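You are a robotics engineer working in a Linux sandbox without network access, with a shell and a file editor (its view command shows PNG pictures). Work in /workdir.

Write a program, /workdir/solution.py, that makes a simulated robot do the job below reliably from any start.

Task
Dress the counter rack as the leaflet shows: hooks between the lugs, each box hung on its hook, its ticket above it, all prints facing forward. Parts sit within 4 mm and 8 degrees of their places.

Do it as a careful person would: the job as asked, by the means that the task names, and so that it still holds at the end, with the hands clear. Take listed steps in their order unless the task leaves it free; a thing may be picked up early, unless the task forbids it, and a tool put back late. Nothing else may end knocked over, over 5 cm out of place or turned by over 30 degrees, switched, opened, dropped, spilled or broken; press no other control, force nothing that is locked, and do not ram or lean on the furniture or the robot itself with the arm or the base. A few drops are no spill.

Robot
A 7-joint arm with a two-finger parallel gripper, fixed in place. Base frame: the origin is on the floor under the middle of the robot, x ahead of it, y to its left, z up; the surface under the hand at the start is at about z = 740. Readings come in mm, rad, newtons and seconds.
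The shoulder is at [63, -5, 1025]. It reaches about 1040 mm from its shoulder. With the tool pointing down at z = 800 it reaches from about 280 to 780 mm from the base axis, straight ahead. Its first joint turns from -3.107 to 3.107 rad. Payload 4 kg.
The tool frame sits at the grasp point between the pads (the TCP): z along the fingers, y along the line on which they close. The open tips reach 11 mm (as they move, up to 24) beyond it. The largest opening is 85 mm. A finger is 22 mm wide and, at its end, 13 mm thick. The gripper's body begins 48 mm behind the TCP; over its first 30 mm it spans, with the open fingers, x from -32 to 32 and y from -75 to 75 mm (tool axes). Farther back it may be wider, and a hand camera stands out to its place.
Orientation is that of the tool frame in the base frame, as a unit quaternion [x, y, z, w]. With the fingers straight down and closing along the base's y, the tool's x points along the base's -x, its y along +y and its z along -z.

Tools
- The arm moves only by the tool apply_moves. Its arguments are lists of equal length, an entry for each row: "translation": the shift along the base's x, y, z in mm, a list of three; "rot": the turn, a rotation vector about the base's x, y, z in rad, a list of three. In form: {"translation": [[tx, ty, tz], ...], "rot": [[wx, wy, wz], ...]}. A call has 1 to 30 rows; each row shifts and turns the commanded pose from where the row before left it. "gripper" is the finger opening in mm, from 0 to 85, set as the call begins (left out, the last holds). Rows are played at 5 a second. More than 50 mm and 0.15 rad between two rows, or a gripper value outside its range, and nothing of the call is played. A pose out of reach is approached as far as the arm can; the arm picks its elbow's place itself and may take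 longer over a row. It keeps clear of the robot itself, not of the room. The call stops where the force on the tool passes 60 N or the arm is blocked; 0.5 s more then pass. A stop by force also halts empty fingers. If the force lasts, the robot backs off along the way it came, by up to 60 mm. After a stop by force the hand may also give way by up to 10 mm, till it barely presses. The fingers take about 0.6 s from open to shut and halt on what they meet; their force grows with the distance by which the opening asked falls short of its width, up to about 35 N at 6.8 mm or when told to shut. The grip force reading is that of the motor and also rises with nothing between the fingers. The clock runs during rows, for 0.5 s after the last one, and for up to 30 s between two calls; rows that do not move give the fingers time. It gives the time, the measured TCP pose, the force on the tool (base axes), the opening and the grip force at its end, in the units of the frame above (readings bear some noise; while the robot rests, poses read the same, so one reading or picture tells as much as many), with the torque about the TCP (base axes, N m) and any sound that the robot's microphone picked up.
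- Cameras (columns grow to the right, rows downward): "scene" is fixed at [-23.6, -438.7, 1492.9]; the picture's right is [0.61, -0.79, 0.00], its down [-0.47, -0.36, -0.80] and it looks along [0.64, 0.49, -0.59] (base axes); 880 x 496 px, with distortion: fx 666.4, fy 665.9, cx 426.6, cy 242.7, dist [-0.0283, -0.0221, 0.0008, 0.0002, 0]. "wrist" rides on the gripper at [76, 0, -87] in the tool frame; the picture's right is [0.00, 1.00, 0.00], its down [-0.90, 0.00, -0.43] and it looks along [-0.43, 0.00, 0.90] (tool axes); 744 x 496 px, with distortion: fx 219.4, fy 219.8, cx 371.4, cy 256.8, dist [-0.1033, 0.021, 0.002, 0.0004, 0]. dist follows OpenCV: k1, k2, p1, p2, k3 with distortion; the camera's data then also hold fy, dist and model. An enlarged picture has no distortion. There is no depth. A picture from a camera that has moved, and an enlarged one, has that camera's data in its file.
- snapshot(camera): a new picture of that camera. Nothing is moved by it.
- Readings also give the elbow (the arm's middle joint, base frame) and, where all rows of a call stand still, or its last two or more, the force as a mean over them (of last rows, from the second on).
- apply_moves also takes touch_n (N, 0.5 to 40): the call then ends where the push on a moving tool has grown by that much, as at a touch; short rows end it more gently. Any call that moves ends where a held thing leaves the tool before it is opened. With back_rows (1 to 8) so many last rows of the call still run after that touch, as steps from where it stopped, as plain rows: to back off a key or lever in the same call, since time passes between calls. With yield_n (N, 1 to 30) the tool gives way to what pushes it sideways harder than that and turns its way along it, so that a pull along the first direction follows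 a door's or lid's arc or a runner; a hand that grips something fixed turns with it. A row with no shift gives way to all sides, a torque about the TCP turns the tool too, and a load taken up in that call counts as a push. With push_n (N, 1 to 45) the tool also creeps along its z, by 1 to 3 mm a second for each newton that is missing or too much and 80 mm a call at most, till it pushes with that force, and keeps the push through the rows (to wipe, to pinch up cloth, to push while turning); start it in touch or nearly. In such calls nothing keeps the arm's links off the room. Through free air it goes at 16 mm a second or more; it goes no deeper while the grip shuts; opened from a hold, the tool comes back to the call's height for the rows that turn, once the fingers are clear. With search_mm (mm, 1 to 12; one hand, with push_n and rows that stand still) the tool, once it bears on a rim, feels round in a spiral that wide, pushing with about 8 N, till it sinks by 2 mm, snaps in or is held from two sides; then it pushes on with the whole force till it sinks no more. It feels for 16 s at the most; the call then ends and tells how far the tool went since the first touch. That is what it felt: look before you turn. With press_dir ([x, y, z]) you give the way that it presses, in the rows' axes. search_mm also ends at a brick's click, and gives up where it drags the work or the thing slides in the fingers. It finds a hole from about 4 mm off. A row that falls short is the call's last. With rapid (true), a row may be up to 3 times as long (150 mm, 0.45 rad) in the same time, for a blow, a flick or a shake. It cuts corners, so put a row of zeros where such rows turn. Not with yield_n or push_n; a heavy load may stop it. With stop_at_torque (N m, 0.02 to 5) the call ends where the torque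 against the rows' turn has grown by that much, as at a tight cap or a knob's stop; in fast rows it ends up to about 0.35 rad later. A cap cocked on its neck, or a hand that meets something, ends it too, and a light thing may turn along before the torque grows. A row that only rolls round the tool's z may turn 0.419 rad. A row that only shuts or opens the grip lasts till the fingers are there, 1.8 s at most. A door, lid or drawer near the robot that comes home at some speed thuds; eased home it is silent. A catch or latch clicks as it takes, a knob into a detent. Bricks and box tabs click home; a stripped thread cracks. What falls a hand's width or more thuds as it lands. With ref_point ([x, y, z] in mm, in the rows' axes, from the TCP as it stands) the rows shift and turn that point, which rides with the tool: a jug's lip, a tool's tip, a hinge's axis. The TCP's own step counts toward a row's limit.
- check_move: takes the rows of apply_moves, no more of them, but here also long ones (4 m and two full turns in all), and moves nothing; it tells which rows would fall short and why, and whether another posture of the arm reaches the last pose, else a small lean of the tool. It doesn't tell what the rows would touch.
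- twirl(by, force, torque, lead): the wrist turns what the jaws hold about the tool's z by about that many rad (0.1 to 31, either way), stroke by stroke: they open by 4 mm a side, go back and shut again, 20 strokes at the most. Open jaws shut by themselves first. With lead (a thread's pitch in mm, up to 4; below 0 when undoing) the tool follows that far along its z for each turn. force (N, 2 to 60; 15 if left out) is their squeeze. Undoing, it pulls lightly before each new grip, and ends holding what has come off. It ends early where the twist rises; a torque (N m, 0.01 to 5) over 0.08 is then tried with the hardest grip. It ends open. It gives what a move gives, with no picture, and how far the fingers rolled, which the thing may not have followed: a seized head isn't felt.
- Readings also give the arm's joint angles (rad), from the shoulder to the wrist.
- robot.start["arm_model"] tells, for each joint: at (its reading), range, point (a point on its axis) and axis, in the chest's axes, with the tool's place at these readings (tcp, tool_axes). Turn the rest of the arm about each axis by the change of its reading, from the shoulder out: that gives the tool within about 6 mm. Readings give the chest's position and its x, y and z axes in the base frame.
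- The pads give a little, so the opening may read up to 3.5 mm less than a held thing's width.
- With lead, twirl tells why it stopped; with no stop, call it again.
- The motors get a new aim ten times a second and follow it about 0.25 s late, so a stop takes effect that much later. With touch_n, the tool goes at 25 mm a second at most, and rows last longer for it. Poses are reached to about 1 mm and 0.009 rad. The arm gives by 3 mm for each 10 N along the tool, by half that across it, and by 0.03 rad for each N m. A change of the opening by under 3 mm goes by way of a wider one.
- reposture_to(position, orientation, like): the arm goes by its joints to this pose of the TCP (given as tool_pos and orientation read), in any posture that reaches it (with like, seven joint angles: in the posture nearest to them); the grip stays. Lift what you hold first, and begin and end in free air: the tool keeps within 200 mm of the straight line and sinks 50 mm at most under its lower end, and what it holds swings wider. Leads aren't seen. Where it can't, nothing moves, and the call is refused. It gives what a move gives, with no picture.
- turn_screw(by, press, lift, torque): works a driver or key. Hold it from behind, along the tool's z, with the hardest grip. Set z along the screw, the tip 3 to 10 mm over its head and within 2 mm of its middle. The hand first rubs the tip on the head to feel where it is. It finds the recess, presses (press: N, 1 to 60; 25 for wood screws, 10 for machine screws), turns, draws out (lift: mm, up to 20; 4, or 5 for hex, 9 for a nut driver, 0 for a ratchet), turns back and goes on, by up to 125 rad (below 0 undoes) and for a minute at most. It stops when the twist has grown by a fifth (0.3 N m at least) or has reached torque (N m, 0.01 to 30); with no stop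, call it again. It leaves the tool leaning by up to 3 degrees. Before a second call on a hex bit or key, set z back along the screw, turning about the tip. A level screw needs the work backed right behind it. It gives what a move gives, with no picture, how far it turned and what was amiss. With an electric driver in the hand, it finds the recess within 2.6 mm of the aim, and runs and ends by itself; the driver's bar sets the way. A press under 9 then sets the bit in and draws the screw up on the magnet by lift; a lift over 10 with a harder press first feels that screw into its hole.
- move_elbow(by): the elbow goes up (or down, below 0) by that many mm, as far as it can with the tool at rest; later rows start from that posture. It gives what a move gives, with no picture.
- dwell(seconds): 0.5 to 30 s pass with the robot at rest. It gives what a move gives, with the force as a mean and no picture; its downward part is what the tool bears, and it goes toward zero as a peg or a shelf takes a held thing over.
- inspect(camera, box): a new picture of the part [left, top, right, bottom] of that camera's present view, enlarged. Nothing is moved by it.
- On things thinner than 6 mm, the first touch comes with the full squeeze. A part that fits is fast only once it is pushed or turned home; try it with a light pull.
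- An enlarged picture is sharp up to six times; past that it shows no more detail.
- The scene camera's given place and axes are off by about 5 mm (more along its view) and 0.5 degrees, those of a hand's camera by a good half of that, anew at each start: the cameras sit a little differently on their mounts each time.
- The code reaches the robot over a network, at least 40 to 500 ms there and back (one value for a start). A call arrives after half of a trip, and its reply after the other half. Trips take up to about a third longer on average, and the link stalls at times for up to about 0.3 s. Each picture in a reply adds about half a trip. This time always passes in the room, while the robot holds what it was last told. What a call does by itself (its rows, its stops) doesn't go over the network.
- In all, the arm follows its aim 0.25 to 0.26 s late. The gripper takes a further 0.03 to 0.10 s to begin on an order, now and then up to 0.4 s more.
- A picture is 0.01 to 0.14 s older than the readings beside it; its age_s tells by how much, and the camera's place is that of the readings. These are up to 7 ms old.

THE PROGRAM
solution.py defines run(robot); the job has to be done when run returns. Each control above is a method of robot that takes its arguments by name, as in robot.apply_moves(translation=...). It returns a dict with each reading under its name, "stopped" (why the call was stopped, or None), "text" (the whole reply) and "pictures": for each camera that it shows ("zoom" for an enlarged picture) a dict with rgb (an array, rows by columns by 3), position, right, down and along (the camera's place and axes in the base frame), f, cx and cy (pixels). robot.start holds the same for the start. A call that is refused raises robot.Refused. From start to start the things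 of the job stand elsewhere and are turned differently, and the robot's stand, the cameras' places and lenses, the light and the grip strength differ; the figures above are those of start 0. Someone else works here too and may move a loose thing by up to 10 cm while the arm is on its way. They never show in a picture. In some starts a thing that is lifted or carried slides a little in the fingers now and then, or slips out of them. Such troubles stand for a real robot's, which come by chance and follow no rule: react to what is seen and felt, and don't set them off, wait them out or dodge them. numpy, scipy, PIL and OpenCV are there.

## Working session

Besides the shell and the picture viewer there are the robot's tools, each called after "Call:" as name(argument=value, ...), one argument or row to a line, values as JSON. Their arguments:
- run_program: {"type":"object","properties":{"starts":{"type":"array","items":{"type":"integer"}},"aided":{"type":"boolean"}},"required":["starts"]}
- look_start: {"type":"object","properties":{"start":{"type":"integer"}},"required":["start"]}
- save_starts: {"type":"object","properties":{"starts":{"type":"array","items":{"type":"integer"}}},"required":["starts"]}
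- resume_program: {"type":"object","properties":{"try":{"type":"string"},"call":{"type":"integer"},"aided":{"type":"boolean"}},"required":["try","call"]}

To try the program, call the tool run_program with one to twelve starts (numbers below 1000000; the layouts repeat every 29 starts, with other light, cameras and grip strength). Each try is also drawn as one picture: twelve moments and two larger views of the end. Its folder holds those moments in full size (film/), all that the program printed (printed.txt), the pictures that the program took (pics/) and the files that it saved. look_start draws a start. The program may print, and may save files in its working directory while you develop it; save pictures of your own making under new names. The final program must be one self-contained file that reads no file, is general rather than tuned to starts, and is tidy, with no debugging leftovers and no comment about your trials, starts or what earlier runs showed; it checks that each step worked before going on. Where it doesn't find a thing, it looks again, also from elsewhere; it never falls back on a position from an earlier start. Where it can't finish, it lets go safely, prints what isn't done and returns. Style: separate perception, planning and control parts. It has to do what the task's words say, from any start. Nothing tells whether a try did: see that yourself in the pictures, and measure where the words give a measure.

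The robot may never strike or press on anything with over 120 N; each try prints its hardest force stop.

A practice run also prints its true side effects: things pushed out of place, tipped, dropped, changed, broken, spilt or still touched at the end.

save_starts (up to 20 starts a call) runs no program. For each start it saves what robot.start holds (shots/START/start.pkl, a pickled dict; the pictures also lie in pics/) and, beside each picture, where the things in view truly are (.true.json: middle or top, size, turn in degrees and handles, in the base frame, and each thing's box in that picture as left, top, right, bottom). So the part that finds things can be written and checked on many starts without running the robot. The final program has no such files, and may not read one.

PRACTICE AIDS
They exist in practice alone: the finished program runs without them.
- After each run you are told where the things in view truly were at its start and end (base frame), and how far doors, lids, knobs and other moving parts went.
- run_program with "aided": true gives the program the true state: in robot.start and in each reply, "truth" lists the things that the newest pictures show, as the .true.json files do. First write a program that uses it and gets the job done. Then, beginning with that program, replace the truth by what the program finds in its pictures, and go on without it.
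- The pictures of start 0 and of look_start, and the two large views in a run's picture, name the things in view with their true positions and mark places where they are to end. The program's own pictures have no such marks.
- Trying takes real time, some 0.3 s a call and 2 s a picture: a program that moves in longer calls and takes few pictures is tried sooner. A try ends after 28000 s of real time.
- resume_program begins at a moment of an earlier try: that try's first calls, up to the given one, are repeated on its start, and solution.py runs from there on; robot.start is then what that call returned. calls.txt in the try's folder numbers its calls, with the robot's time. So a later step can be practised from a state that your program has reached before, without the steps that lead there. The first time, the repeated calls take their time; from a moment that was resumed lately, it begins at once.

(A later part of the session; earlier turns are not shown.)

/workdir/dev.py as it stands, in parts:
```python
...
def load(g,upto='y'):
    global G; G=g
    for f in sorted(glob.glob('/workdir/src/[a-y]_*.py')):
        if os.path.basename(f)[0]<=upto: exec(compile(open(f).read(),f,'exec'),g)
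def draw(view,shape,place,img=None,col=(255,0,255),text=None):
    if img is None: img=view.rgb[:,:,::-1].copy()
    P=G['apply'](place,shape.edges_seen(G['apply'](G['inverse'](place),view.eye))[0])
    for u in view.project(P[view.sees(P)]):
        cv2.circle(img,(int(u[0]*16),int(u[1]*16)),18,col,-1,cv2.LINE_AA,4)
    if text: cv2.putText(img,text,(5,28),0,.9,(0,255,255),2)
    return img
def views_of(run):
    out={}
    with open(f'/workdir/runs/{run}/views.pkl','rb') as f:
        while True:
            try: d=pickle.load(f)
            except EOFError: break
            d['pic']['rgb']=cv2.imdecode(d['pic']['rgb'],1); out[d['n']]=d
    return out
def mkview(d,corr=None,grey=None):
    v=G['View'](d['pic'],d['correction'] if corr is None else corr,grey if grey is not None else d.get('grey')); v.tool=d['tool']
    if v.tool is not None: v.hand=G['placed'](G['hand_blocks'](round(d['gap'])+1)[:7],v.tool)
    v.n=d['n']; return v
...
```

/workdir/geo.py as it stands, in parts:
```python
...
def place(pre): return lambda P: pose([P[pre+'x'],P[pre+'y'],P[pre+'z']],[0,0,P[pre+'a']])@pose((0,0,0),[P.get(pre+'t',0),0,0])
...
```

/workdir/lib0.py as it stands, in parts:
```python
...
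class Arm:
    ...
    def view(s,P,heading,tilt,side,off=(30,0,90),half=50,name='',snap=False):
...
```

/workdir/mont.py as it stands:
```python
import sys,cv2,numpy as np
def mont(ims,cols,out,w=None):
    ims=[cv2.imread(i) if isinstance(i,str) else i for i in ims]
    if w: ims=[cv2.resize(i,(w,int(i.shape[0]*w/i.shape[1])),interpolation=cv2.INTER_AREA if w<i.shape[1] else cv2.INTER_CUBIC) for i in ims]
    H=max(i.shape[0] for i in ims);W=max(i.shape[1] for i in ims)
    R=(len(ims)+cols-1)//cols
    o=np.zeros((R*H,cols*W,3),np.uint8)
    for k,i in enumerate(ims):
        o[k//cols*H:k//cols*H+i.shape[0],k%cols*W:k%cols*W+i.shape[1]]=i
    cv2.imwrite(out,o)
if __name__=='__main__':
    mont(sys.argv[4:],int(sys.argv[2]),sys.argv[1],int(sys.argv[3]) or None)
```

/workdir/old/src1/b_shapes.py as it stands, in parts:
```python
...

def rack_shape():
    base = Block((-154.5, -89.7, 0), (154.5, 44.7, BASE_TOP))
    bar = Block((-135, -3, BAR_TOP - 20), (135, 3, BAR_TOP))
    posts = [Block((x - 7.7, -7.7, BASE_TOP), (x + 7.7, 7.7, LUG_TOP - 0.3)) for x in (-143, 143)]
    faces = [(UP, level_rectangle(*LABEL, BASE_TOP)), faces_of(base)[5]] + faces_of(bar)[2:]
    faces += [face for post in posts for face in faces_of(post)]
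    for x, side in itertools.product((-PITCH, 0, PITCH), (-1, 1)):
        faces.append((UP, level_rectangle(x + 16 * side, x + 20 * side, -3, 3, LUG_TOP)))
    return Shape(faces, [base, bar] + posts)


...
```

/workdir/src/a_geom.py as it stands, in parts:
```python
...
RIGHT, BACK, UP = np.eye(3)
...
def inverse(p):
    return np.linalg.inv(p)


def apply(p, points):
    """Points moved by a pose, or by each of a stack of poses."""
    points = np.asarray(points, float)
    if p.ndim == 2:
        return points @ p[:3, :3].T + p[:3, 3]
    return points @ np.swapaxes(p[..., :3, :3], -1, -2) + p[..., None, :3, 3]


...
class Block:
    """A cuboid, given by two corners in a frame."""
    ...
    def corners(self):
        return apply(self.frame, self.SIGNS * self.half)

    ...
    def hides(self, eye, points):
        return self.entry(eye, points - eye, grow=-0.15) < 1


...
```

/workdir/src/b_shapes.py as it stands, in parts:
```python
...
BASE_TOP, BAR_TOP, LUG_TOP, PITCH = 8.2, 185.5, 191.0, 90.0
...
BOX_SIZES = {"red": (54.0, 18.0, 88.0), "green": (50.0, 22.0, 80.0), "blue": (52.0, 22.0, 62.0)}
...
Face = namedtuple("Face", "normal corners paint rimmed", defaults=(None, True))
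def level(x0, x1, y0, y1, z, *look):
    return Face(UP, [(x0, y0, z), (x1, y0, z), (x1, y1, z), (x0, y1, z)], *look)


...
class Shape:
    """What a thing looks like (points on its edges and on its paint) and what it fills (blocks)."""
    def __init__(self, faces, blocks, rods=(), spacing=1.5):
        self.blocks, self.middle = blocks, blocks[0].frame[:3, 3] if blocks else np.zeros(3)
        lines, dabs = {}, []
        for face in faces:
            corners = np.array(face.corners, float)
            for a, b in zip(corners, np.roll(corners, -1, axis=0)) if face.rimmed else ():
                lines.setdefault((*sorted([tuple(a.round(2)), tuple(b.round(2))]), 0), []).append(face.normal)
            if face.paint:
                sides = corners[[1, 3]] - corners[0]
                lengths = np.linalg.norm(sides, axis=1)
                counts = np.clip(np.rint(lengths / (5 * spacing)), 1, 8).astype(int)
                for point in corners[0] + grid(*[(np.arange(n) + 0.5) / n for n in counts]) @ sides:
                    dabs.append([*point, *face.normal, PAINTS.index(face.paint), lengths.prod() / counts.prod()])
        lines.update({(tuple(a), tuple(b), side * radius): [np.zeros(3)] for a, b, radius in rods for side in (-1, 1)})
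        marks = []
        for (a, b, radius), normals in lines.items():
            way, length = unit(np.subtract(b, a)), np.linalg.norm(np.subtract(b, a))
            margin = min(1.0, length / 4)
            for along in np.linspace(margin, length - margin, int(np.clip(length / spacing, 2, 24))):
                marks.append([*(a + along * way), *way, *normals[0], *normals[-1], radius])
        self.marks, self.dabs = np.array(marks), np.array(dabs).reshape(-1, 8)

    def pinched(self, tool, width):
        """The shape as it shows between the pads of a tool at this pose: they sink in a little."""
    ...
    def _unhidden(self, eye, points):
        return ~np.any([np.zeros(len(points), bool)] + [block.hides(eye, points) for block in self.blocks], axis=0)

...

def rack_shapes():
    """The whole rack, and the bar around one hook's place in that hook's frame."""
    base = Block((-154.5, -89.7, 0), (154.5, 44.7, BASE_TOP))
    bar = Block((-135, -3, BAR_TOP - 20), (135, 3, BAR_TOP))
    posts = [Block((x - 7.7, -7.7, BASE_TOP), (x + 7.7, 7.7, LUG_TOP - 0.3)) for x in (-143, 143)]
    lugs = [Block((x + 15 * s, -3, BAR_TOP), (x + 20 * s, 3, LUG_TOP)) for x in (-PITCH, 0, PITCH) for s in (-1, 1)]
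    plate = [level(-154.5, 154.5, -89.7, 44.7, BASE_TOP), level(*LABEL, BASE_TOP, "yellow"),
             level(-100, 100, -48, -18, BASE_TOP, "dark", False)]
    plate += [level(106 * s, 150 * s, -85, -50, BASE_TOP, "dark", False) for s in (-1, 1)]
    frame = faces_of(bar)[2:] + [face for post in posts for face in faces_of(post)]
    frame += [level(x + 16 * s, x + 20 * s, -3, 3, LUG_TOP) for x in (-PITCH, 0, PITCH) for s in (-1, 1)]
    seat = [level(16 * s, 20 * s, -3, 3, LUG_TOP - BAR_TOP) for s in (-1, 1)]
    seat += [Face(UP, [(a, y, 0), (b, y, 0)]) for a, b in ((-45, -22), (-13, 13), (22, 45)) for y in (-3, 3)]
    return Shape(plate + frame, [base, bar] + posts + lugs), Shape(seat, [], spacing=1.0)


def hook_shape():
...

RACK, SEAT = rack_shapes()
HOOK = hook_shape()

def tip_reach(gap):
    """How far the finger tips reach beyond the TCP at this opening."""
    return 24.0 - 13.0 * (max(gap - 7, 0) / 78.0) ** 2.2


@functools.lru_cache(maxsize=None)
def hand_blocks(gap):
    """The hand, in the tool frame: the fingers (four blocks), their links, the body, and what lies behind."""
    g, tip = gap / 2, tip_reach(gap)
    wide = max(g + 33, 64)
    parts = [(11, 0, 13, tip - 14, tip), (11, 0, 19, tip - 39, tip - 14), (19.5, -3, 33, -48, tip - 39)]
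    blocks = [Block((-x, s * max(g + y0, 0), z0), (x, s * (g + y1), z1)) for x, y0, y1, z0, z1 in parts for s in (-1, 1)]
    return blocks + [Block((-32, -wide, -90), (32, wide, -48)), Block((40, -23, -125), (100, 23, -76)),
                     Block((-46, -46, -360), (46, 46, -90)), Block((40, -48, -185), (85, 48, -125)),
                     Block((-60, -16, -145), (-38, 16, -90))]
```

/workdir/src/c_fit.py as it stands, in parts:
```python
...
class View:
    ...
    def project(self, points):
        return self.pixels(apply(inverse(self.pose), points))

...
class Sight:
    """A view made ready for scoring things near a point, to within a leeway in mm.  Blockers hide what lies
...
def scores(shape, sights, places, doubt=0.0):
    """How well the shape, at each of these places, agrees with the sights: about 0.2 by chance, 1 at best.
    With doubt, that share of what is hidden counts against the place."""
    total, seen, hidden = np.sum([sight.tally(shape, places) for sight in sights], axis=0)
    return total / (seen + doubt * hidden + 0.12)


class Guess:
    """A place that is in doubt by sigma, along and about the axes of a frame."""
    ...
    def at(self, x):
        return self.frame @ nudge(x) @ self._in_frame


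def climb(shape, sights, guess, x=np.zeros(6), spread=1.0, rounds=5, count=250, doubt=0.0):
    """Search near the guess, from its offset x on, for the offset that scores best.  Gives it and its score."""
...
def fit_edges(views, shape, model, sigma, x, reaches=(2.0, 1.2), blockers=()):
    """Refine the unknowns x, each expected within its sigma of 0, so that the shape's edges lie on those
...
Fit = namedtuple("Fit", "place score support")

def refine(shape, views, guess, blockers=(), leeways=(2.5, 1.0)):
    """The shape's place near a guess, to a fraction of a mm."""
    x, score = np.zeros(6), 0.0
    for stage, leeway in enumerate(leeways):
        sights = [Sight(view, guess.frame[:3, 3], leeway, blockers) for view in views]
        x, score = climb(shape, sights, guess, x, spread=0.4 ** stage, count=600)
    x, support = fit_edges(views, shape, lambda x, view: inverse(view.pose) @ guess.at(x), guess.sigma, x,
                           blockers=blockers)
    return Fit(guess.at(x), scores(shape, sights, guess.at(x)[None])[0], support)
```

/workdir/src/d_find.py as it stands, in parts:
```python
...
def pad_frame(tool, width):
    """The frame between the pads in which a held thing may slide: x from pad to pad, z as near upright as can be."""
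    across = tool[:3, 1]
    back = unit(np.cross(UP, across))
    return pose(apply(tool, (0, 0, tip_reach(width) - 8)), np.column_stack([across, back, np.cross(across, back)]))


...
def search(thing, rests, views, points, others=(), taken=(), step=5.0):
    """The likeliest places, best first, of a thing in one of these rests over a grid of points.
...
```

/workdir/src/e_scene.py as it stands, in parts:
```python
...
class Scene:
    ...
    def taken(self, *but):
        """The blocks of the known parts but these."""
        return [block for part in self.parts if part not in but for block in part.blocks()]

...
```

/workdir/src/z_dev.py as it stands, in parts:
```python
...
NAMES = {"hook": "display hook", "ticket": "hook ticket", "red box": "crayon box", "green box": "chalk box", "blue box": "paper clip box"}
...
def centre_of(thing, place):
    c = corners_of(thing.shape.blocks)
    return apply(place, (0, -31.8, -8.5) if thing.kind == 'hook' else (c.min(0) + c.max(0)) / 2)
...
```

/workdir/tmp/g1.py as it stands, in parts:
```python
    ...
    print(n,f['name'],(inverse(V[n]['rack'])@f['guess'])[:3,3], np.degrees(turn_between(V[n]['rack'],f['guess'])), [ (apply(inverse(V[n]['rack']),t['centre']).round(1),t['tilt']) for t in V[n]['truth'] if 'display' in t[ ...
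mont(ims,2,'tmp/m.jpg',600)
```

```bash
cd /workdir && grep -v "^      " runs/014_start2/log.txt | sed -n 1,99p | grep -E "box|PART|HOOK|print|hook pics" | cut -c1-175
```

```text
SEEK red box False [(0.93, '[  44. -214.   88.] yaw 22 down [ 0.  0. -1.]'), (0.91, '[  44. -214.   88.] yaw -158 down [-0.  0. -1.]'), (0.34, '[  66. -208.   88.] yaw 5 down 
    fit red box pics [8, 9] score 0.71 sup 0.90 moved [-0.2  0.8 -1. ] [-0.2 -0.2  0.3] TRUE err [-0.5  0.5 -0.8] tilt 0/0
  print 0.6714085236967497
SEEK green box False [(0.83, '[  85. -156.   80.] yaw -20 down [ 0.  0. -1.]'), (0.83, '[  85. -156.   80.] yaw 161 down [ 0.01  0.   -1.  ]'), (0.49, '[  74. -154.   80.] yaw
    fit green box pics [10] score 0.69 sup 0.85 moved [-0.1  0.1 -0.4] [-0.2 -0.2  1. ] TRUE err [-0.5  0.4 -0. ] tilt 0/0
  print 0.002830057467103306
    fit green box pics [11] score 0.64 sup 0.86 moved [-0.2 -0.6 -0.4] [ 0.5 -0.2 -0.2] TRUE err [-0.3  0.5 -0.1] tilt 0/0
  print 0.008525316010017624
    fit green box pics [12, 13] score 0.48 sup 0.59 moved [-11.9   0.1   0.5] [-1.2 -1.2 -4.7] TRUE err [-2.1  0.8  0.3] tilt 3/0
  print -0.30706829117316214
    fit green box pics [12, 13] score 0.72 sup 0.84 moved [ 0.1  0.1 -0. ] [-0.1 -3.1 -2.8] TRUE err [-0.6  0.4  0.2] tilt 0/0
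SEEK blue box False [(0.83, '[   6. -143.   62.] yaw -10 down [ 0.  0. -1.]'), (0.82, '[   6. -143.   62.] yaw 171 down [ 0.01  0.   -1.  ]')]
    fit blue box pics [14] score 0.74 sup 0.85 moved [-0.6 -0.  -0.4] [-0.3 -0.4  1.4] TRUE err [-1.   0.8 -0.6] tilt 0/0
  print 0.28662627492558085
    fit left hook pics [6, 7] score 0.70 sup 0.92 moved [ 0.1 -0.4  0.1] [ 0.1 -0.2 -0.6] TRUE err [ 0.2 -0.2  0.4] tilt 0/1
    fit middle hook pics [6, 7] score 0.70 sup 0.89 moved [ 0.3 -0.6  0.1] [-0.2 -0.1 -0.3] TRUE err [-0.6 -0.5  0.5] tilt 1/1
    fit right hook pics [6, 7] score 0.61 sup 0.92 moved [ 0.9 -0.5  0.2] [-0.2  0.1 -1.6] TRUE err [-0.6  0.1  0.8] tilt 1/1
PART left hook [-187. -148.   56.] yaw 22 down [ 0.01 -0.01 -1.  ] y+0+ tip [  0.   0. -14.] 
    fit left hook pics [20] score 0.75 sup 0.89 moved [-0.   0.3 -0. ] [-0.2 -0.1 -0.2] TRUE err [-0.  -0.   0.5] tilt 0/1
    fit left hook pics [21] score 0.61 sup 0.85 moved [ 0.1 -0.  -0.1] [0.1 0.2 0.1] TRUE err [0.1 0.  0.4] tilt 1/1
    held left hook pics [22] score 0.57 sup 0.82 moved [0.4 0.1 0.8] [-0.5 -1.2  0.1] TRUE err [ 0.1 -0.1  0.6] tilt 1/0
    held left hook pics [23] score 0.63 sup 0.91 moved [-0.5 -0.3 -0.7] [0.3 0.2 0.4] TRUE err [-0.9 -0.2  0.1] tilt 1/1
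  HOOK height -0.4290250412604504 True
    fit left hook pics [24] score 0.71 sup 0.84 moved [ 0.4 -0.   0.9] [ 2.1 -1.3 -0.1] TRUE err [-0.1  0.2  1.3] tilt 2/3
PART middle hook [-237. -168.   56.] yaw 21 down [ 0.01 -0.01 -1.  ] y+0+ tip [  0.   0. -14.] 
    fit middle hook pics [25] score 0.78 sup 0.89 moved [0.2 0.2 0.2] [ 0.1 -0.5  0.1] TRUE err [-0.3 -0.2  0.6] tilt 1/1
    fit middle hook pics [26] score 0.62 sup 0.86 moved [-0.2 -0.1 -0.2] [-0.2  0.4  0.2] TRUE err [-0.5 -0.4  0.5] tilt 1/1
    held middle hook pics [27] score 0.72 sup 0.80 moved [0.7 0.1 1. ] [-0.2 -0.8 -0. ] TRUE err [-0.2  0.2  0.9] tilt 0/1
    held middle hook pics [28] score 0.59 sup 0.88 moved [1.  0.1 0.2] [-0.   0.2 -0.1] TRUE err [0.4 0.2 1.8] tilt 0/0
  HOOK height 0.8481098794549702 True
    fit middle hook pics [29] score 0.74 sup 0.92 moved [-1.9 -0.2 -1.2] [-0.3  0.1  0.2] TRUE err [-0.8 -0.2  0.8] tilt 0/0
PART right hook [-287. -188.   56.] yaw 21 down [ 0.01 -0.01 -1.  ] y+0+ tip [  0.   0. -14.] 
    fit right hook pics [30] score 0.79 sup 0.94 moved [-0.3 -0.3 -0.1] [ 0.5 -0.3  0.5] TRUE err [-0.5 -0.   0.4] tilt 1/1
    fit right hook pics [31] score 0.63 sup 0.90 moved [ 0.3  0.3 -0.3] [-0.   0.2  0.1] TRUE err [-0.2  0.4  0.1] tilt 1/1
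    held right hook pics [32] score 0.70 sup 0.89 moved [-0.8  0.3 -0.8] [-0.  -1.5 -0.1] TRUE err [-1.7 -0.2 -0.5] tilt 2/1
    held right hook pics [33] score 0.56 sup 0.81 moved [2.  0.1 1.9] [-0.5  0.4 -0. ] TRUE err [ 0.3 -0.3  1.6] tilt 1/1
  HOOK height 7.452840884976521 True
    held right hook pics [34] score 0.57 sup 0.81 moved [ 0.5 -0.   0.8] [-0.1  0.9  0.2] TRUE err [ 0.6 -0.2  2.2] tilt 1/1
  HOOK height 10.27758039273539 True
    held right hook pics [35] score 0.56 sup 0.76 moved [-0.1  0.1 -0.5] [-0.  -0.7 -0.6] TRUE err [ 0.5 -0.1  1.6] tilt 1/0
  HOOK height 1.038316440728769 True
    fit right hook pics [36] score 0.72 sup 0.90 moved [-1.9 -0.2 -1.1] [1.4 0.1 0.2] TRUE err [-0.6  0.3  1.1] tilt 2/2
PART red box [  43. -213.   87.] yaw 22 down [-0.    0.01 -1.  ] x+11+ tip [  0.    2.  -31.8] 
    fit red box pics [37] score 0.79 sup 0.79 moved [ 0.4 -1.5  0.5] [ 0.6  0.2 -0.1] TRUE err [ 0.3 -0.5 -0.2] tilt 0/0
    fit red box pics [38] score 0.83 sup 0.87 moved [ 0.1  0.3 -0.5] [-0.3 -0.1 -0. ] TRUE err [ 0.4 -0.3 -0.7] tilt 0/0
    held red box pics [39] score 0.85 sup 0.85 moved [ 0.  -1.6 -1.1] [ 0.7 -0.3 -0.2] TRUE err [ 1.2 -0.4 -1.4] tilt 1/0
    held red box pics [40] score 0.83 sup 0.96 moved [-0.1  0.5 -0.2] [ 0.1 -0.1 -0.2] TRUE err [ 0.3 -1.1 -1.4] tilt 0/1
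    fit left hook pics [40] score 0.69 sup 0.88 moved [-0.1  0.1 -0.5] [0.4 1.3 0.2] TRUE err [-0.3  0.3  0.6] tilt 3/3
    fit red box pics [41] score 0.79 sup 0.93 moved [-0.7  1.   0.8] [-0.4 -0.8 -0.1] TRUE err [-0.3 -1.  -0.4] tilt 1/1
  JUDGE red box 0.79 misfit 0.59 [ 0.3  1.5 -1.9] [-0.4 -0.5  0. ]
PART green box [  85. -156.   80.] yaw -19 down [ 0.  0. -1.] x+11+ tip [  0.    1.2 -27.9] 
    fit green box pics [42] score 0.80 sup 0.85 moved [ 0.7 -1.1 -0.3] [ 0.6  0.4 -0. ] TRUE err [-0.3 -0.5 -0. ] tilt 1/0
    fit green box pics [43] score 0.72 sup 0.80 moved [ 0.   0.3 -0.7] [-0.4 -0.3  0. ] TRUE err [-0.1 -0.4 -0.7] tilt 0/0
    held green box pics [44] score 0.71 sup 0.79 moved [ 0.  -1.2 -1.9] [ 0.3 -0.2  0.1] TRUE err [-1.  -1.2 -2.3] tilt 0/0
    held green box pics [45] score 0.77 sup 0.95 moved [-0.1  0.2  0.9] [ 0.5 -0.1  0.1] TRUE err [ 0.1 -1.  -1.9] tilt 0/0
    fit middle hook pics [45] score 0.74 sup 0.89 moved [ 0.7  0.1 -0.1] [ 0.8 -0.3 -0.3] TRUE err [-0.3  0.1  0.3] tilt 0/1
    fit green box pics [46] score 0.79 sup 0.84 moved [ 0.1  0.8 -0.3] [ 2.  -0.5  0.6] TRUE err [ 0.6  0.5 -0.4] tilt 2/1
  JUDGE green box 0.79 misfit 0.93 [-0.3  2.3 -1.9] [ 1.9 -0.4  1.1]
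PART blue box [   6. -143.   61.] yaw -9 down [-0.    0.01 -1.  ] x+11- tip [  0.    2.  -31.8] 
    fit blue box pics [47] score 0.79 sup 0.89 moved [-0.2  0.7  0.4] [-0.1  0.2  0.8] TRUE err [-1.2  1.4 -0.2] tilt 0/0
    fit blue box pics [48] score 0.72 sup 0.92 moved [-0.1 -0.4 -0.4] [ 0.7 -0.1 -0. ] TRUE err [-1.3  1.3 -0.6] tilt 0/0
    held blue box pics [49] score 0.62 sup 0.87 moved [-0.   2.5  4.5] [-1.5  0.1  0.2] TRUE err [-0.5  3.1  4.6] tilt 1/0
    held blue box pics [50] score 0.59 sup 0.91 moved [-0.2 -1.   0.6] [ 0.4 -0.3  0.1] TRUE err [-1.1  2.3  5.1] tilt 0/1
    fit right hook pics [50] score 0.00 sup 0.00 moved [-0.  0.  0.] [0. 0. 0.] TRUE err [-0.6  0.3  1.1] tilt 2/2
    fit blue box pics [51] score 0.33 sup 0.30 moved [ -1.5 -11.3  -2.9] [5.2 3.4 0.2] TRUE err [-3.  11.1  3.7] tilt 6/0
    fit blue box pics [51] score 0.72 sup 0.73 moved [ -0.8 -20.1  -6.2] [ 3.4 -0.6  0.3] TRUE err [-1.   1.8  0.4] tilt 3/0
  JUDGE blue box 0.72 misfit 4.66 [ -1.4 -19.4  -2.1] [ 3.  -0.5  0.4]
    fit blue box pics [52, 53] score 0.30 sup 0.33 moved [ -6.2 -11.3  -2.8] [ 1.3  0.1 -0.1] TRUE err [-6.6  9.9  3.7] tilt 1/0
    fit blue box pics [52, 53] score 0.80 sup 0.82 moved [ -0.3 -20.1  -7.4] [ 0.2 -0.2  0.6] TRUE err [-0.7  0.7 -0.8] tilt 0/0
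  JUDGE blue box 0.80 misfit 4.97 [ -1.  -19.5  -3.3] [-0.2 -0.1  0.7]
PART blue box [ 89. -56. 138.] yaw 1 down [-0.  0. -1.] x+23+ tip [  0.    3.8 -31.2] 
    fit blue box pics [54] score 0.90 sup 0.92 moved [ 0.6 -0.5 -0.2] [-0.5  0.4 -0.2] TRUE err [-0.3  0.1 -1. ] tilt 1/0
    fit blue box pics [55] score 0.69 sup 0.93 moved [ 0.1 -0.7  0.3] [ 1.5 -0.2 -0. ] TRUE err [-0.1 -0.2 -0.6] tilt 1/0
    held blue box pics [56] score 0.69 sup 0.81 moved [ 0.2 -0.4 -3.2] [0.2 0.2 0.3] TRUE err [ 0.3 -0.4 -0.7] tilt 1/1
    held blue box pics [57] score 0.73 sup 0.91 moved [ 0.   0.4 -0.1] [0.2 0.  0.1] TRUE err [ 0.2 -0.4 -1.2] tilt 0/1
    fit right hook pics [57] score 0.66 sup 0.94 moved [ 0.3  0.1 -0. ] [ 0.8 -0.1  0.2] TRUE err [-0.2  0.5  0.7] tilt 2/3
    fit blue box pics [58] score 0.89 sup 0.94 moved [-0.2  1.1 -0.1] [-1.7  0.6  0.4] TRUE err [ 0.  -0.2 -1. ] tilt 2/1
  JUDGE blue box 0.89 misfit 0.75 [-0.7  1.8 -2.5] [-1.5  0.7  0.4]
PART blue ticket [ 216. -133.   19.] yaw 4 down [ 0.01 -0.05 -1.  ] x+23+ tip [0.  4.2 9.8] 
```

```bash
cd /workdir && cat > tmp/ov.py <<'E'
import sys; sys.path.insert(0,'/workdir')
from dev import *
load(globals(),'e')
run=sys.argv[1]; V=views_of(run); S=Scene(); F=[]
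with open(f'runs/{run}/fits.pkl','rb') as f:
    while True:
        try: F.append(pickle.load(f))
        except EOFError: break
ims=[]
for n in eval(sys.argv[4]):
    v=mkview(V[n]); img=None
    for f in F:
        if n in f['pics']: img=draw(v,[t for t in S.things if t.name==f['name']][0].shape,f['place'],img)
    img=v.rgb[:,:,::-1].copy() if img is None else img
    cv2.putText(img,str(n),(5,30),0,1,(0,255,255),2); ims.append(img)
mont(ims,int(sys.argv[2]),'tmp/m.jpg',int(sys.argv[3]))
E
python3 tmp/ov.py 014_start2 3 640 "[28,33,34,44,45,49,10,12,13]"; n=$(grep -n "picture 33 " runs/014_start2/log.txt | cut -d: -f1); sed -n "$n,+24p" runs/014_start2/log.txt | sed 's/stopped in row \([0-9]*\): the force on the tool changed.*/TOUCH \1/' | cut -c1-150
```

```text
      picture 33 f=828 real 437
    held right hook pics [33] score 0.56 sup 0.81 moved [2.  0.1 1.9] [-0.5  0.4 -0. ] TRUE err [ 0.3 -0.3  1.6] tilt 1/1
      move t=464.2 at [ 88.6  -1.4 235.1] miss [ 0.1 -0.   0.3] 0.009 F [ 0.2 -0.2 -0.3] gap 14.9  
      move t=465.5 at [ 88.5  -1.2 234.5] miss [ 0.2  0.2 -0.3] 0.008 F [1.2 0.3 0.7] gap 14.9  
      move t=466.8 at [ 88.7  -0.9 235.6] miss [0.6 0.3 0.8] 0.006 F [-0.5 -0.7 -0.1] gap 14.9  
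      move t=468.0 at [ 88.   -1.9 234.3] miss [-0.6  0.1 -0.5] 0.009 F [0.3 0.4 1.1] gap 14.9  
      move t=469.7 at [ 88.3  -1.2 220.5] miss [ 0.1  0.4 -0.3] 0.009 F [ 0.8  0.3 -0.8] gap 14.9 {'touch_n': 4.0} 
      move t=470.9 at [ 89.1  -0.1 219.6] miss [ 0.3 -0.5  0.8] 0.006 F [-1.6 -1.  -0.6] gap 14.9  
      move t=472.1 at [ 88.   -0.2 218.9] miss [-0.6  0.2  0.1] 0.008 F [-1.5 -0.8 -0.1] gap 14.9  
      move t=473.2 at [ 88.5  -0.3 218.7] miss [-0.3 -0.2 -0.1] 0.002 F [-3.5 -1.3  0.4] gap 14.9  
      move t=476.5 at [ 88.7  -0.2 202.3] miss [ 0.  -0.3 14.5] 0.003 F [-0.6 -0.1 -0.4] gap 14.9 {'touch_n': 4.0} TOUCH 11
  HOOK height 7.452840884976521 True
      move t=479.0 at [ 88.    1.2 238.6] miss [ 0.5  1.2 -0.2] 0.002 F [-0.2 -0.3 -0.5] gap 14.9  
      picture 34 f=804 real 461
    held right hook pics [34] score 0.57 sup 0.81 moved [ 0.5 -0.   0.8] [-0.1  0.9  0.2] TRUE err [ 0.6 -0.2  2.2] tilt 1/1
      move t=483.0 at [ 87.6  -2.2 234.6] miss [-0.6 -0.3  0.6] 0.004 F [-0.5  0.1 -0.1] gap 14.9  
      move t=484.3 at [ 88.2  -0.9 232.9] miss [ 0.7  0.2 -1.1] 0.005 F [ 0.8 -0.3 -0.9] gap 14.9  
      move t=485.5 at [ 87.3  -1.9 234.3] miss [-0.6  0.1  0.3] 0.008 F [0.9 0.3 0.7] gap 14.9  
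      move t=486.7 at [ 88.1  -1.1 234.2] miss [0.5 0.1 0.2] 0.004 F [-0.3 -0.9 -0.4] gap 14.9  
      move t=488.5 at [ 88.   -2.  219.1] miss [-0.2 -0.5 -0.9] 0.006 F [-0.7 -0.2 -0.2] gap 14.9 {'touch_n': 4.0} 
      move t=489.7 at [ 88.   -0.5 218.4] miss [-0.3 -0.5  0.4] 0.004 F [-0.3  0.  -0.4] gap 14.9  
      move t=490.9 at [ 87.5  -0.2 218.7] miss [-0.4  0.   0.7] 0.002 F [-0.3 -1.1  0.5] gap 14.9  
      move t=492.1 at [ 88.1  -0.2 218.2] miss [ 0.  -0.4  0.2] 0.002 F [-1.8 -1.6 -0.3] gap 14.9  
      move t=494.8 at [ 87.   -0.1 204.3] miss [-0.7  0.5 17.3] 0.001 F [-1.9 -1.7 -0.8] gap 14.9 {'touch_n': 4.0} TOUCH 9
  HOOK height 10.27758039273539 True
```

View /workdir/tmp/m.jpg

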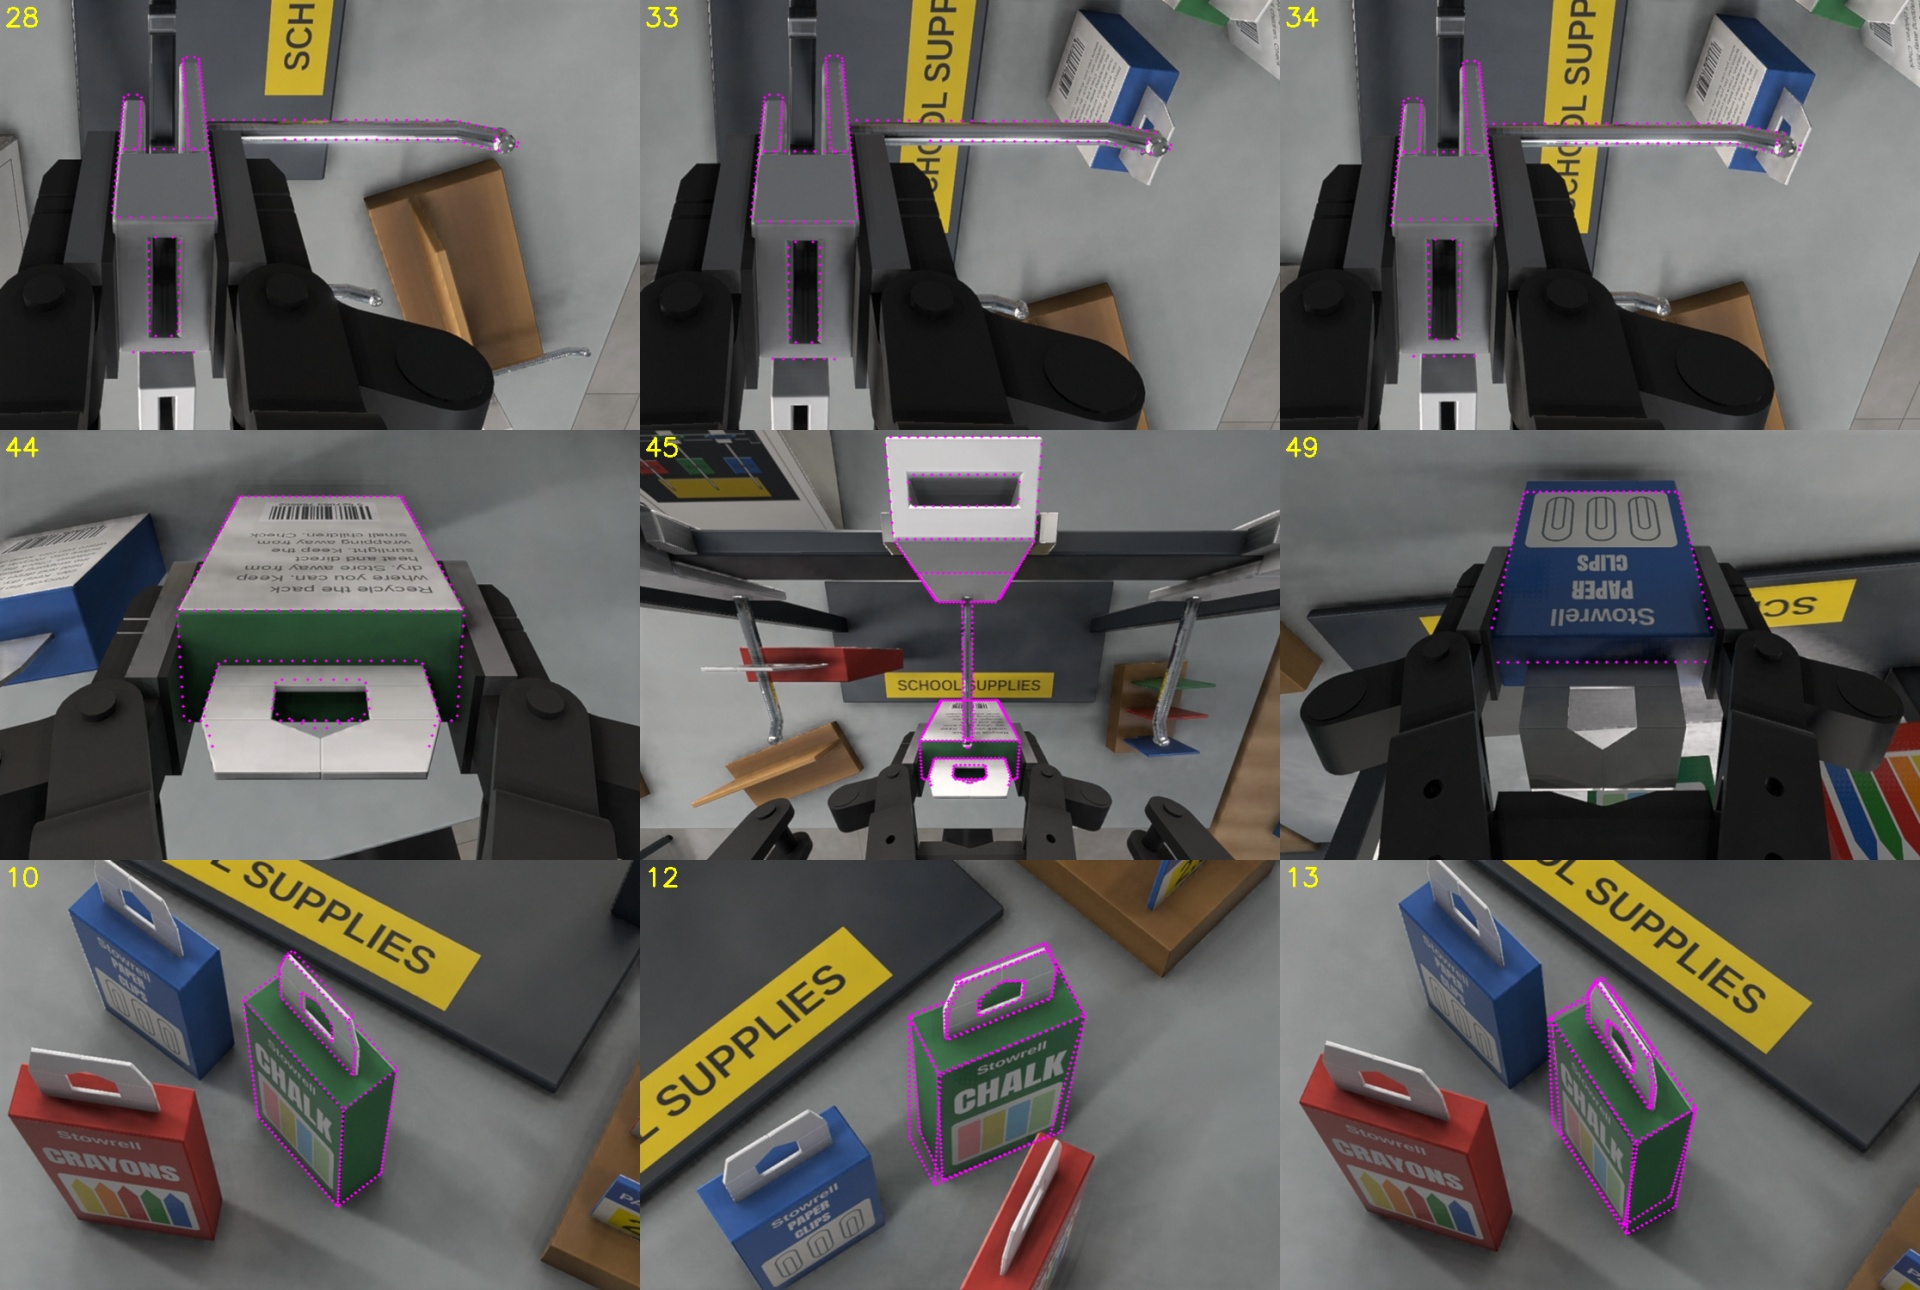

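```bash
cd /workdir && grep "picture" runs/014_start2/log.txt | awk '{printf "%s:%s ", $2,$5}' | cut -c1-700; cat > tmp/g5.py <<'E'
import sys; sys.path.insert(0,'/workdir')
from dev import *
load(globals(),'e')
V=views_of('014_start2'); ims=[]
for n in (49,33,45,135):
    d=V[n]; v=mkview(d); img=v.rgb[:,:,::-1].copy(); img=cv2.convertScaleAbs(img,alpha=2.0,beta=10)
    g=(d['gap']+1)/2; tip=tip_reach(d['gap'])
    parts=[(11,0,8,tip-38,tip),(14,7,19,tip-45,tip-22),(19.5,1,30,-75,tip-45)]
    B=[Block((-x,s*(g+y0),z0),(x,s*(g+y1),z1)) for x,y0,y1,z0,z1 in parts for s in (-1,1)]+[Block((-28,-40,-90),(28,40,-58))]
    for b,col in zip(B,[(0,255,255)]*2+[(0,255,0)]*2+[(255,0,255)]*2+[(0,0,255)]):
        c=b.corners()
        for i in range(8):
            for j in range(i):
                if np.abs(Block.SIGNS[i]-Block.SIGNS[j]).sum()==2:
                    P=v.project(apply(v.tool,np.linspace(c[i],c[j],12)))
                    cv2.polylines(img,[P.astype(np.int32)],False,col,1,cv2.LINE_AA)
    ims.append(img)
mont(ims,2,'tmp/m.jpg',744)
E
python3 tmp/g5.py
```

```text
1:18 2:25 3:31 4:41 5:45 6:50 7:55 8:72 9:83 10:105 11:123 12:136 13:148 14:173 15:193 16:201 17:217 18:230 19:250 20:277 21:283 22:293 23:307 24:332 25:341 26:348 27:361 28:373 29:396 30:406 31:411 32:423 33:437 34:461 35:483 36:504 37:517 38:523 39:533 40:550 41:565 42:574 43:580 44:590 45:600 46:615 47:627 48:632 49:642 50:670 51:688 52:696 53:709 54:720 55:725 56:735 57:745 58:758 59:770 60:776 61:787 62:798 63:814 64:827 65:831 66:835 67:839 68:855 69:876 70:889 71:926 72:931 73:941 74:954 75:970 76:978 77:984 78:995 79:1004 80:1015 81:1036 82:1053 83:1057 84:1063 85:1068 86:1090 87:1097 88:1107 89:1118 90:1132 91:1146 92:1161 93:1176 94:1189 95:1216 96:1220 97:1225 98:1230 99:1247 100:
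```

View /workdir/tmp/m.jpg

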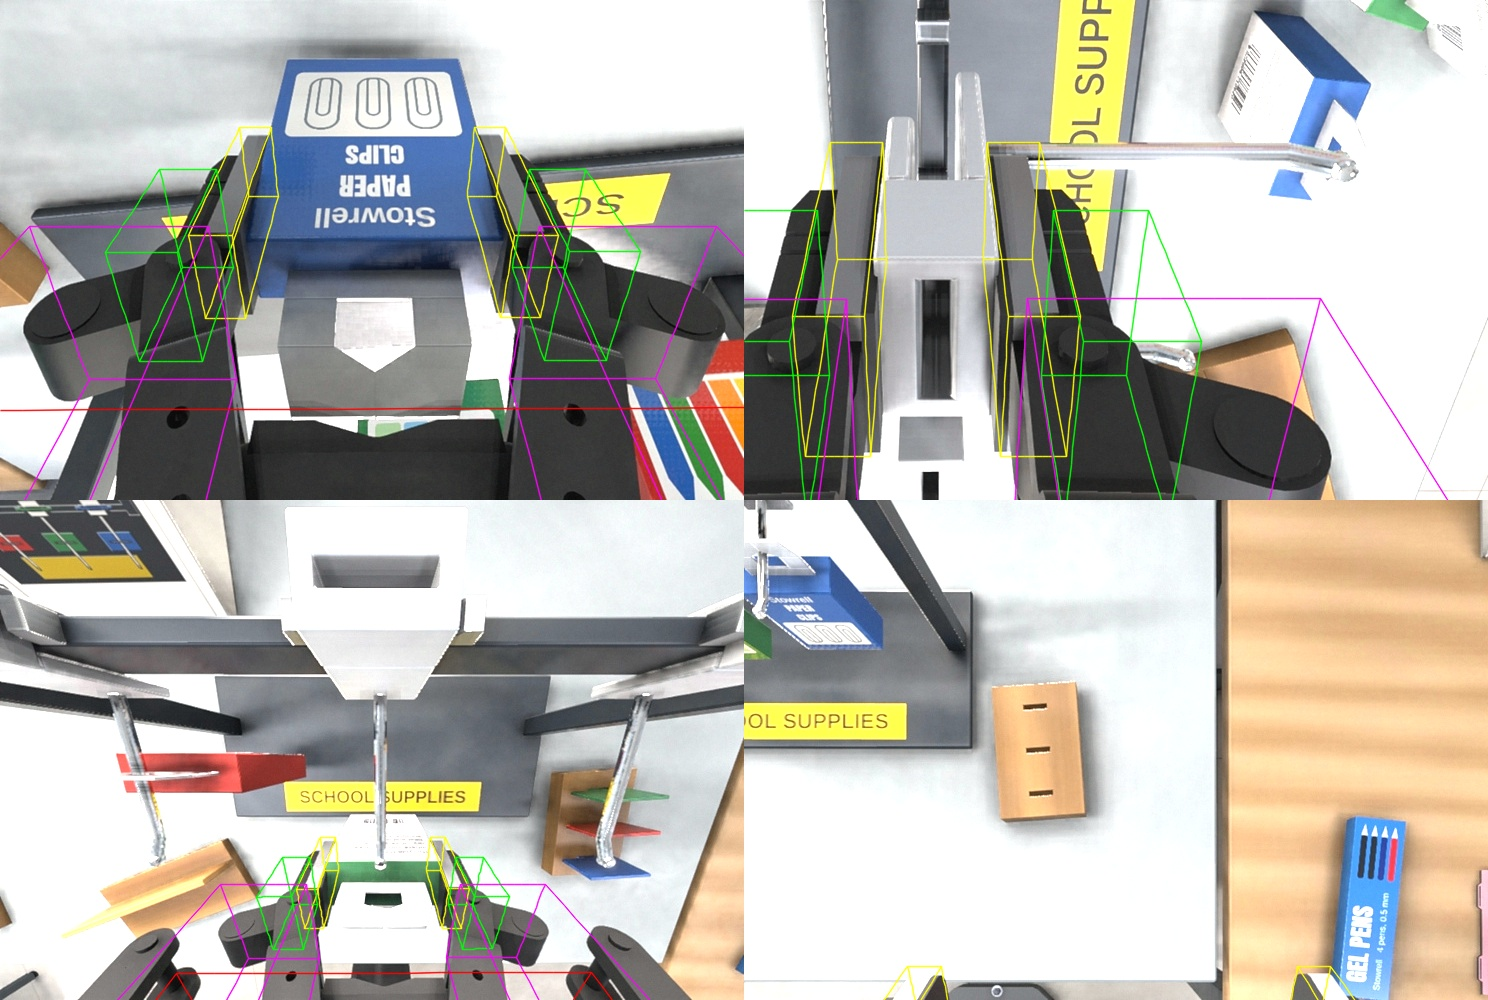

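```bash
cd /workdir && cp -r src src_014 && python3 - <<'E'
import re
def sub(f,a,b,n=1):
    s=open(f).read(); assert s.count(a)>=1,(f,a); open(f,'w').write(s.replace(a,b) if n==0 else s.replace(a,b,n))
B='src/b_shapes.py'
sub(B,'''@functools.lru_cache(maxsize=None)
def hand_blocks(gap):
    """The hand, in the tool frame: the fingers (four blocks), their links, the body, and what lies behind."""
    g, tip = gap / 2, tip_reach(gap)
    wide = max(g + 33, 64)
    parts = [(11, 0, 13, tip - 14, tip), (11, 0, 19, tip - 39, tip - 14), (19.5, -3, 33, -48, tip - 39)]
    blocks = [Block((-x, s * max(g + y0, 0), z0), (x, s * (g + y1), z1)) for x, y0, y1, z0, z1 in parts for s in (-1, 1)]
    return blocks + [Block((-32, -wide, -90), (32, wide, -48)), Block((40, -23, -125), (100, 23, -76)),
                     Block((-46, -46, -360), (46, 46, -90)), Block((40, -48, -185), (85, 48, -125)),
                     Block((-60, -16, -145), (-38, 16, -90))]
''','''def finger_blocks(gap, link):
    """In the tool frame: the two finger tips, the two fingers, and their links, which are of this size."""
    g, tip = gap / 2, tip_reach(gap)
    parts = [(11, 0, 13, tip - 14, tip), (11, 0, 19, tip - 39, tip - 14), link]
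    return [Block((-x, s * max(g + y0, 0), z0), (x, s * (g + y1), z1)) for x, y0, y1, z0, z1 in parts for s in (-1, 1)]


def hand_outline(gap):
    """The parts of the hand that stand in its camera's view."""
    return finger_blocks(gap + 0.6, (19.5, 1, 33, -75, tip_reach(gap) - 43)) + [Block((-26, -40, -90), (26, 40, -60))]


@functools.lru_cache(maxsize=None)
def hand_blocks(gap):
    """The room that the hand takes: fingers and links, the body, the camera, and what lies behind."""
    wide = max(gap / 2 + 33, 64)
    return finger_blocks(gap, (19.5, -3, 33, -48, tip_reach(gap) - 39)) + [
        Block((-32, -wide, -90), (32, wide, -48)), Block((40, -23, -125), (100, 23, -76)),
        Block((-46, -46, -360), (46, 46, -90)), Block((40, -48, -185), (85, 48, -125)),
        Block((-60, -16, -145), (-38, 16, -90))]
''')
sub(B,'''def rack_shapes():
    """The whole rack, and the bar around one hook's place in that hook's frame."""
''','''def rack_shape():
''')
sub(B,'''    seat = [level(16 * s, 20 * s, -3, 3, LUG_TOP - BAR_TOP) for s in (-1, 1)]
    seat += [Face(UP, [(a, y, 0), (b, y, 0)]) for a, b in ((-45, -22), (-13, 13), (22, 45)) for y in (-3, 3)]
    return Shape(plate + frame, [base, bar] + posts + lugs), Shape(seat, [], spacing=1.0)
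''','''    return Shape(plate + frame, [base, bar] + posts + lugs)
''')
sub(B,'''RACK, SEAT = rack_shapes()
HOOK = hook_shape()''','RACK, HOOK = rack_shape(), hook_shape()')
sub(B,"self.blocks, self.middle = blocks, blocks[0].frame[:3, 3] if blocks else np.zeros(3)","self.blocks, self.middle = blocks, blocks[0].frame[:3, 3]")
sub(B,"return ~np.any([np.zeros(len(points), bool)] + [block.hides(eye, points) for block in self.blocks], axis=0)","return ~np.any([block.hides(eye, points) for block in self.blocks], axis=0)")
C='src/c_fit.py'
s=open(C).read()
s=s[:s.index('def refine(')]+'''def refine(shape, views, guess, blockers=(), leeways=(2.5, 1.0)):
    """The shape's place near a guess, to a fraction of a mm.  Coarse searches, fine ones and the guess itself
    each give a start; the one whose edges then fit best is taken."""
    starts, sights, fits = [np.zeros(6)], [], []
    for stage, leeway in enumerate(leeways):
        sights = [Sight(view, guess.frame[:3, 3], leeway, blockers) for view in views]
        starts = [climb(shape, sights, guess, x, spread=0.4 ** stage, count=400)[0] for x in starts] + [np.zeros(6)]
    for x in starts:
        x, support = fit_edges(views, shape, lambda x, view: inverse(view.pose) @ guess.at(x), guess.sigma, x,
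                               blockers=blockers)
        fit = Fit(guess.at(x), scores(shape, sights, guess.at(x)[None])[0], support)
        fits.append((fit.score + fit.support - 0.01 * ((x / guess.sigma) ** 2).sum(), fit))
    keep_fit(shape, views, guess, blockers, leeways)  # DEV
    return max(fits, key=lambda item: item[0])[1]
'''
open(C,'w').write(s)
sub('dev.py',"G['hand_blocks'](round(d['gap'])+1)[:7]","G['hand_outline'](d['gap'])")
sub('dev.py',"    global G; G=g\n","    global G; G=g; g['keep_fit']=lambda *a:None\n")
E
cat > tmp/h1.py <<'E'
import sys; sys.path.insert(0,'/workdir')
from dev import *
load(globals(),'e')
Z=open('src/z_dev.py').read(); exec(re.search(r'NAMES = .*?\n',Z).group(0)); exec(re.search(r'def centre_of.*?\n(?=def show)',Z,re.S).group(0))
run='014_start2'; V=views_of(run); F=[]
with open(f'runs/{run}/fits.pkl','rb') as f:
    while True:
        try: F.append(pickle.load(f))
        except EOFError: break
def err(thing,v,d,place):
    c=centre_of(thing,place); T=[t for t in d['truth'] if t['name']==NAMES.get(thing.name,NAMES.get(thing.kind))]
    t=min(T,key=lambda t:np.linalg.norm(t['centre']-c)); return (place[:3,:3].T@(c-t['centre'])).round(1)
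ims=[]
for f in F:
    if f['tag']!='held' or f['pics'][0]>93: continue
    d=V[f['pics'][0]]; v=mkview(d); S=Scene(); S.rack=d['rack']
    for t in S.things: t.place=d['places'][t.name]
    part=[t for t in S.things if t.name==f['name']][0]
    width={'hook':14.4,'ticket':54}.get(part.kind) or BOX_SIZES[part.paint][0]
    shape=part.shape.pinched(inverse(d['hand']),width)
    guess=Guess(f['guess'],pad_frame(v.tool,width),(0.4,1.0,6. if part.kind=='box' else 4.,0.04,0.012,0.012))
    t0=time.time(); fit=refine(shape,[v],guess,S.blocks())
    print(f['pics'],part.name,'guess',err(part,v,d,f['guess']),'old',err(part,v,d,f['place']),'new',err(part,v,d,fit.place),f'{fit.score:.2f} {fit.support:.2f} {time.time()-t0:.1f}s')
    if f['pics'][0] in (22,28,33,44,49,50): ims.append(draw(v,shape,fit.place))
mont(ims,3,'tmp/m.jpg',660)
E
python3 tmp/h1.py
```

```text
[22] left hook guess [-0.5 -0.2 -0.6] old [ 0.1 -0.2  0.6] new [ 1.4 -0.2  2.5] 0.60 0.86 0.8s
[23] left hook guess [-0.6  0.1  1. ] old [-0.9 -0.2  0.1] new [-0.7 -0.1  0.5] 0.64 0.88 0.4s
[27] middle hook guess [-1.   0.2 -0.3] old [-0.1  0.3  0.9] new [0.9 0.3 2.5] 0.71 0.85 0.4s
[28] middle hook guess [-0.5  0.2  1.5] old [0.4 0.2 1.8] new [0.4 0.2 1.9] 0.62 0.91 0.4s
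[32] right hook guess [-1.   0.1  0.3] old [-1.6  0.4 -0.5] new [-1.6  0.4 -0.4] 0.71 0.85 0.4s
[33] right hook guess [-1.6 -0.3 -0.6] old [ 0.3 -0.3  1.6] new [ 0.3 -0.3  1.6] 0.60 0.86 0.4s
[34] right hook guess [ 0.1 -0.2  1.4] old [ 0.5 -0.2  2.2] new [ 0.2 -0.2  1.7] 0.61 0.85 0.4s
[35] right hook guess [ 0.8 -0.2  2.1] old [ 0.5 -0.1  1.6] new [ 0.5 -0.2  1.6] 0.59 0.81 0.4s
[39] red box guess [ 0.7  0.4 -0.3] old [ 0.9 -0.8 -1.4] new [ 0.6 -0.5 -0.7] 0.83 0.80 0.4s
[40] red box guess [ 0.4 -1.6 -1.2] old [ 0.3 -1.1 -1.4] new [ 0.3 -0.9 -1. ] 0.81 0.90 0.8s
[44] green box guess [-0.6 -0.4 -0.4] old [-0.5 -1.5 -2.3] new [-0.4 -1.3 -0.7] 0.74 0.81 0.4s
[45] green box guess [ 0.2 -1.5 -2.7] old [ 0.1 -1.  -1.8] new [ 0.1 -1.  -1.7] 0.78 0.90 0.5s
[49] blue box guess [-0.8  1.   0.1] old [-0.9  2.9  4.7] new [-0.9  2.  -0.5] 0.67 0.85 0.4s
[50] blue box guess [-1.   3.2  4.5] old [-1.   2.4  5.1] new [-1.   2.2 -0.6] 0.62 0.89 0.4s
[56] blue box guess [ 0.2 -0.1  2.5] old [ 0.3 -0.4 -0.7] new [ 0.3 -0.4 -0.6] 0.69 0.82 0.4s
[57] blue box guess [ 0.1 -0.8 -1.1] old [ 0.2 -0.4 -1.2] new [ 0.2 -0.4 -1.2] 0.73 0.91 0.6s
[61] blue ticket guess [-0.7  0.6 -0.3] old [-0.5  0.3 -0.3] new [-0.5  0.3 -0.8] 0.70 0.97 0.5s
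[62] blue ticket guess [-0.   0.5 -0.4] old [ 0.1  0.7 -0.3] new [ 0.1  0.7 -0.3] 0.83 0.90 0.4s
[73] red ticket guess [ 0.1  0.8 -1. ] old [0.1 0.7 0.2] new [ 0.1  0.7 -0.3] 0.72 0.95 0.4s
[74] red ticket guess [0.1 0.6 0.1] old [0.3 0.8 0.6] new [0.3 0.8 0.6] 0.84 0.91 0.5s
[78] blue ticket guess [-0.3  0.5 -0.2] old [-0.3  0.6 -0.2] new [-0.3  0.6 -0.2] 0.87 0.95 0.4s
[79] blue ticket guess [ 0.5 -0.1  0.5] old [0.6 0.  0.6] new [0.6 0.  0.6] 0.85 0.97 0.4s
[80] blue ticket guess [0.2 0.3 0.3] old [0.3 0.3 0.3] new [0.3 0.3 0.3] 0.82 0.95 0.4s
[88] green ticket guess [-0.2  0.2 -1.2] old [-0.3  0.2 -0.3] new [-0.1  0.2 -0.5] 0.72 0.94 0.4s
[89] green ticket guess [-0.3 -0.1  0.4] old [-0.4  0.   0.7] new [-0.4  0.   0.6] 0.85 0.97 0.4s
[90] green ticket guess [ 0.  -0.2  0.6] old [ 0.1 -0.2  0.9] new [ 0.1 -0.2  0.9] 0.82 0.96 0.4s
[91] green ticket guess [ 0.2 -0.1  0.3] old [ 0.2 -0.1  0.3] new [ 0.2 -0.1  0.3] 0.82 0.94 0.4s
[92] green ticket guess [0.3 0.1 0.9] old [0.3 0.1 1. ] new [0.3 0.1 1. ] 0.79 0.82 0.4s
[93] green ticket guess [-0.2  0.8  0.7] old [-0.1  0.8  0.6] new [-0.1  0.8  0.6] 0.80 0.90 0.4s
```

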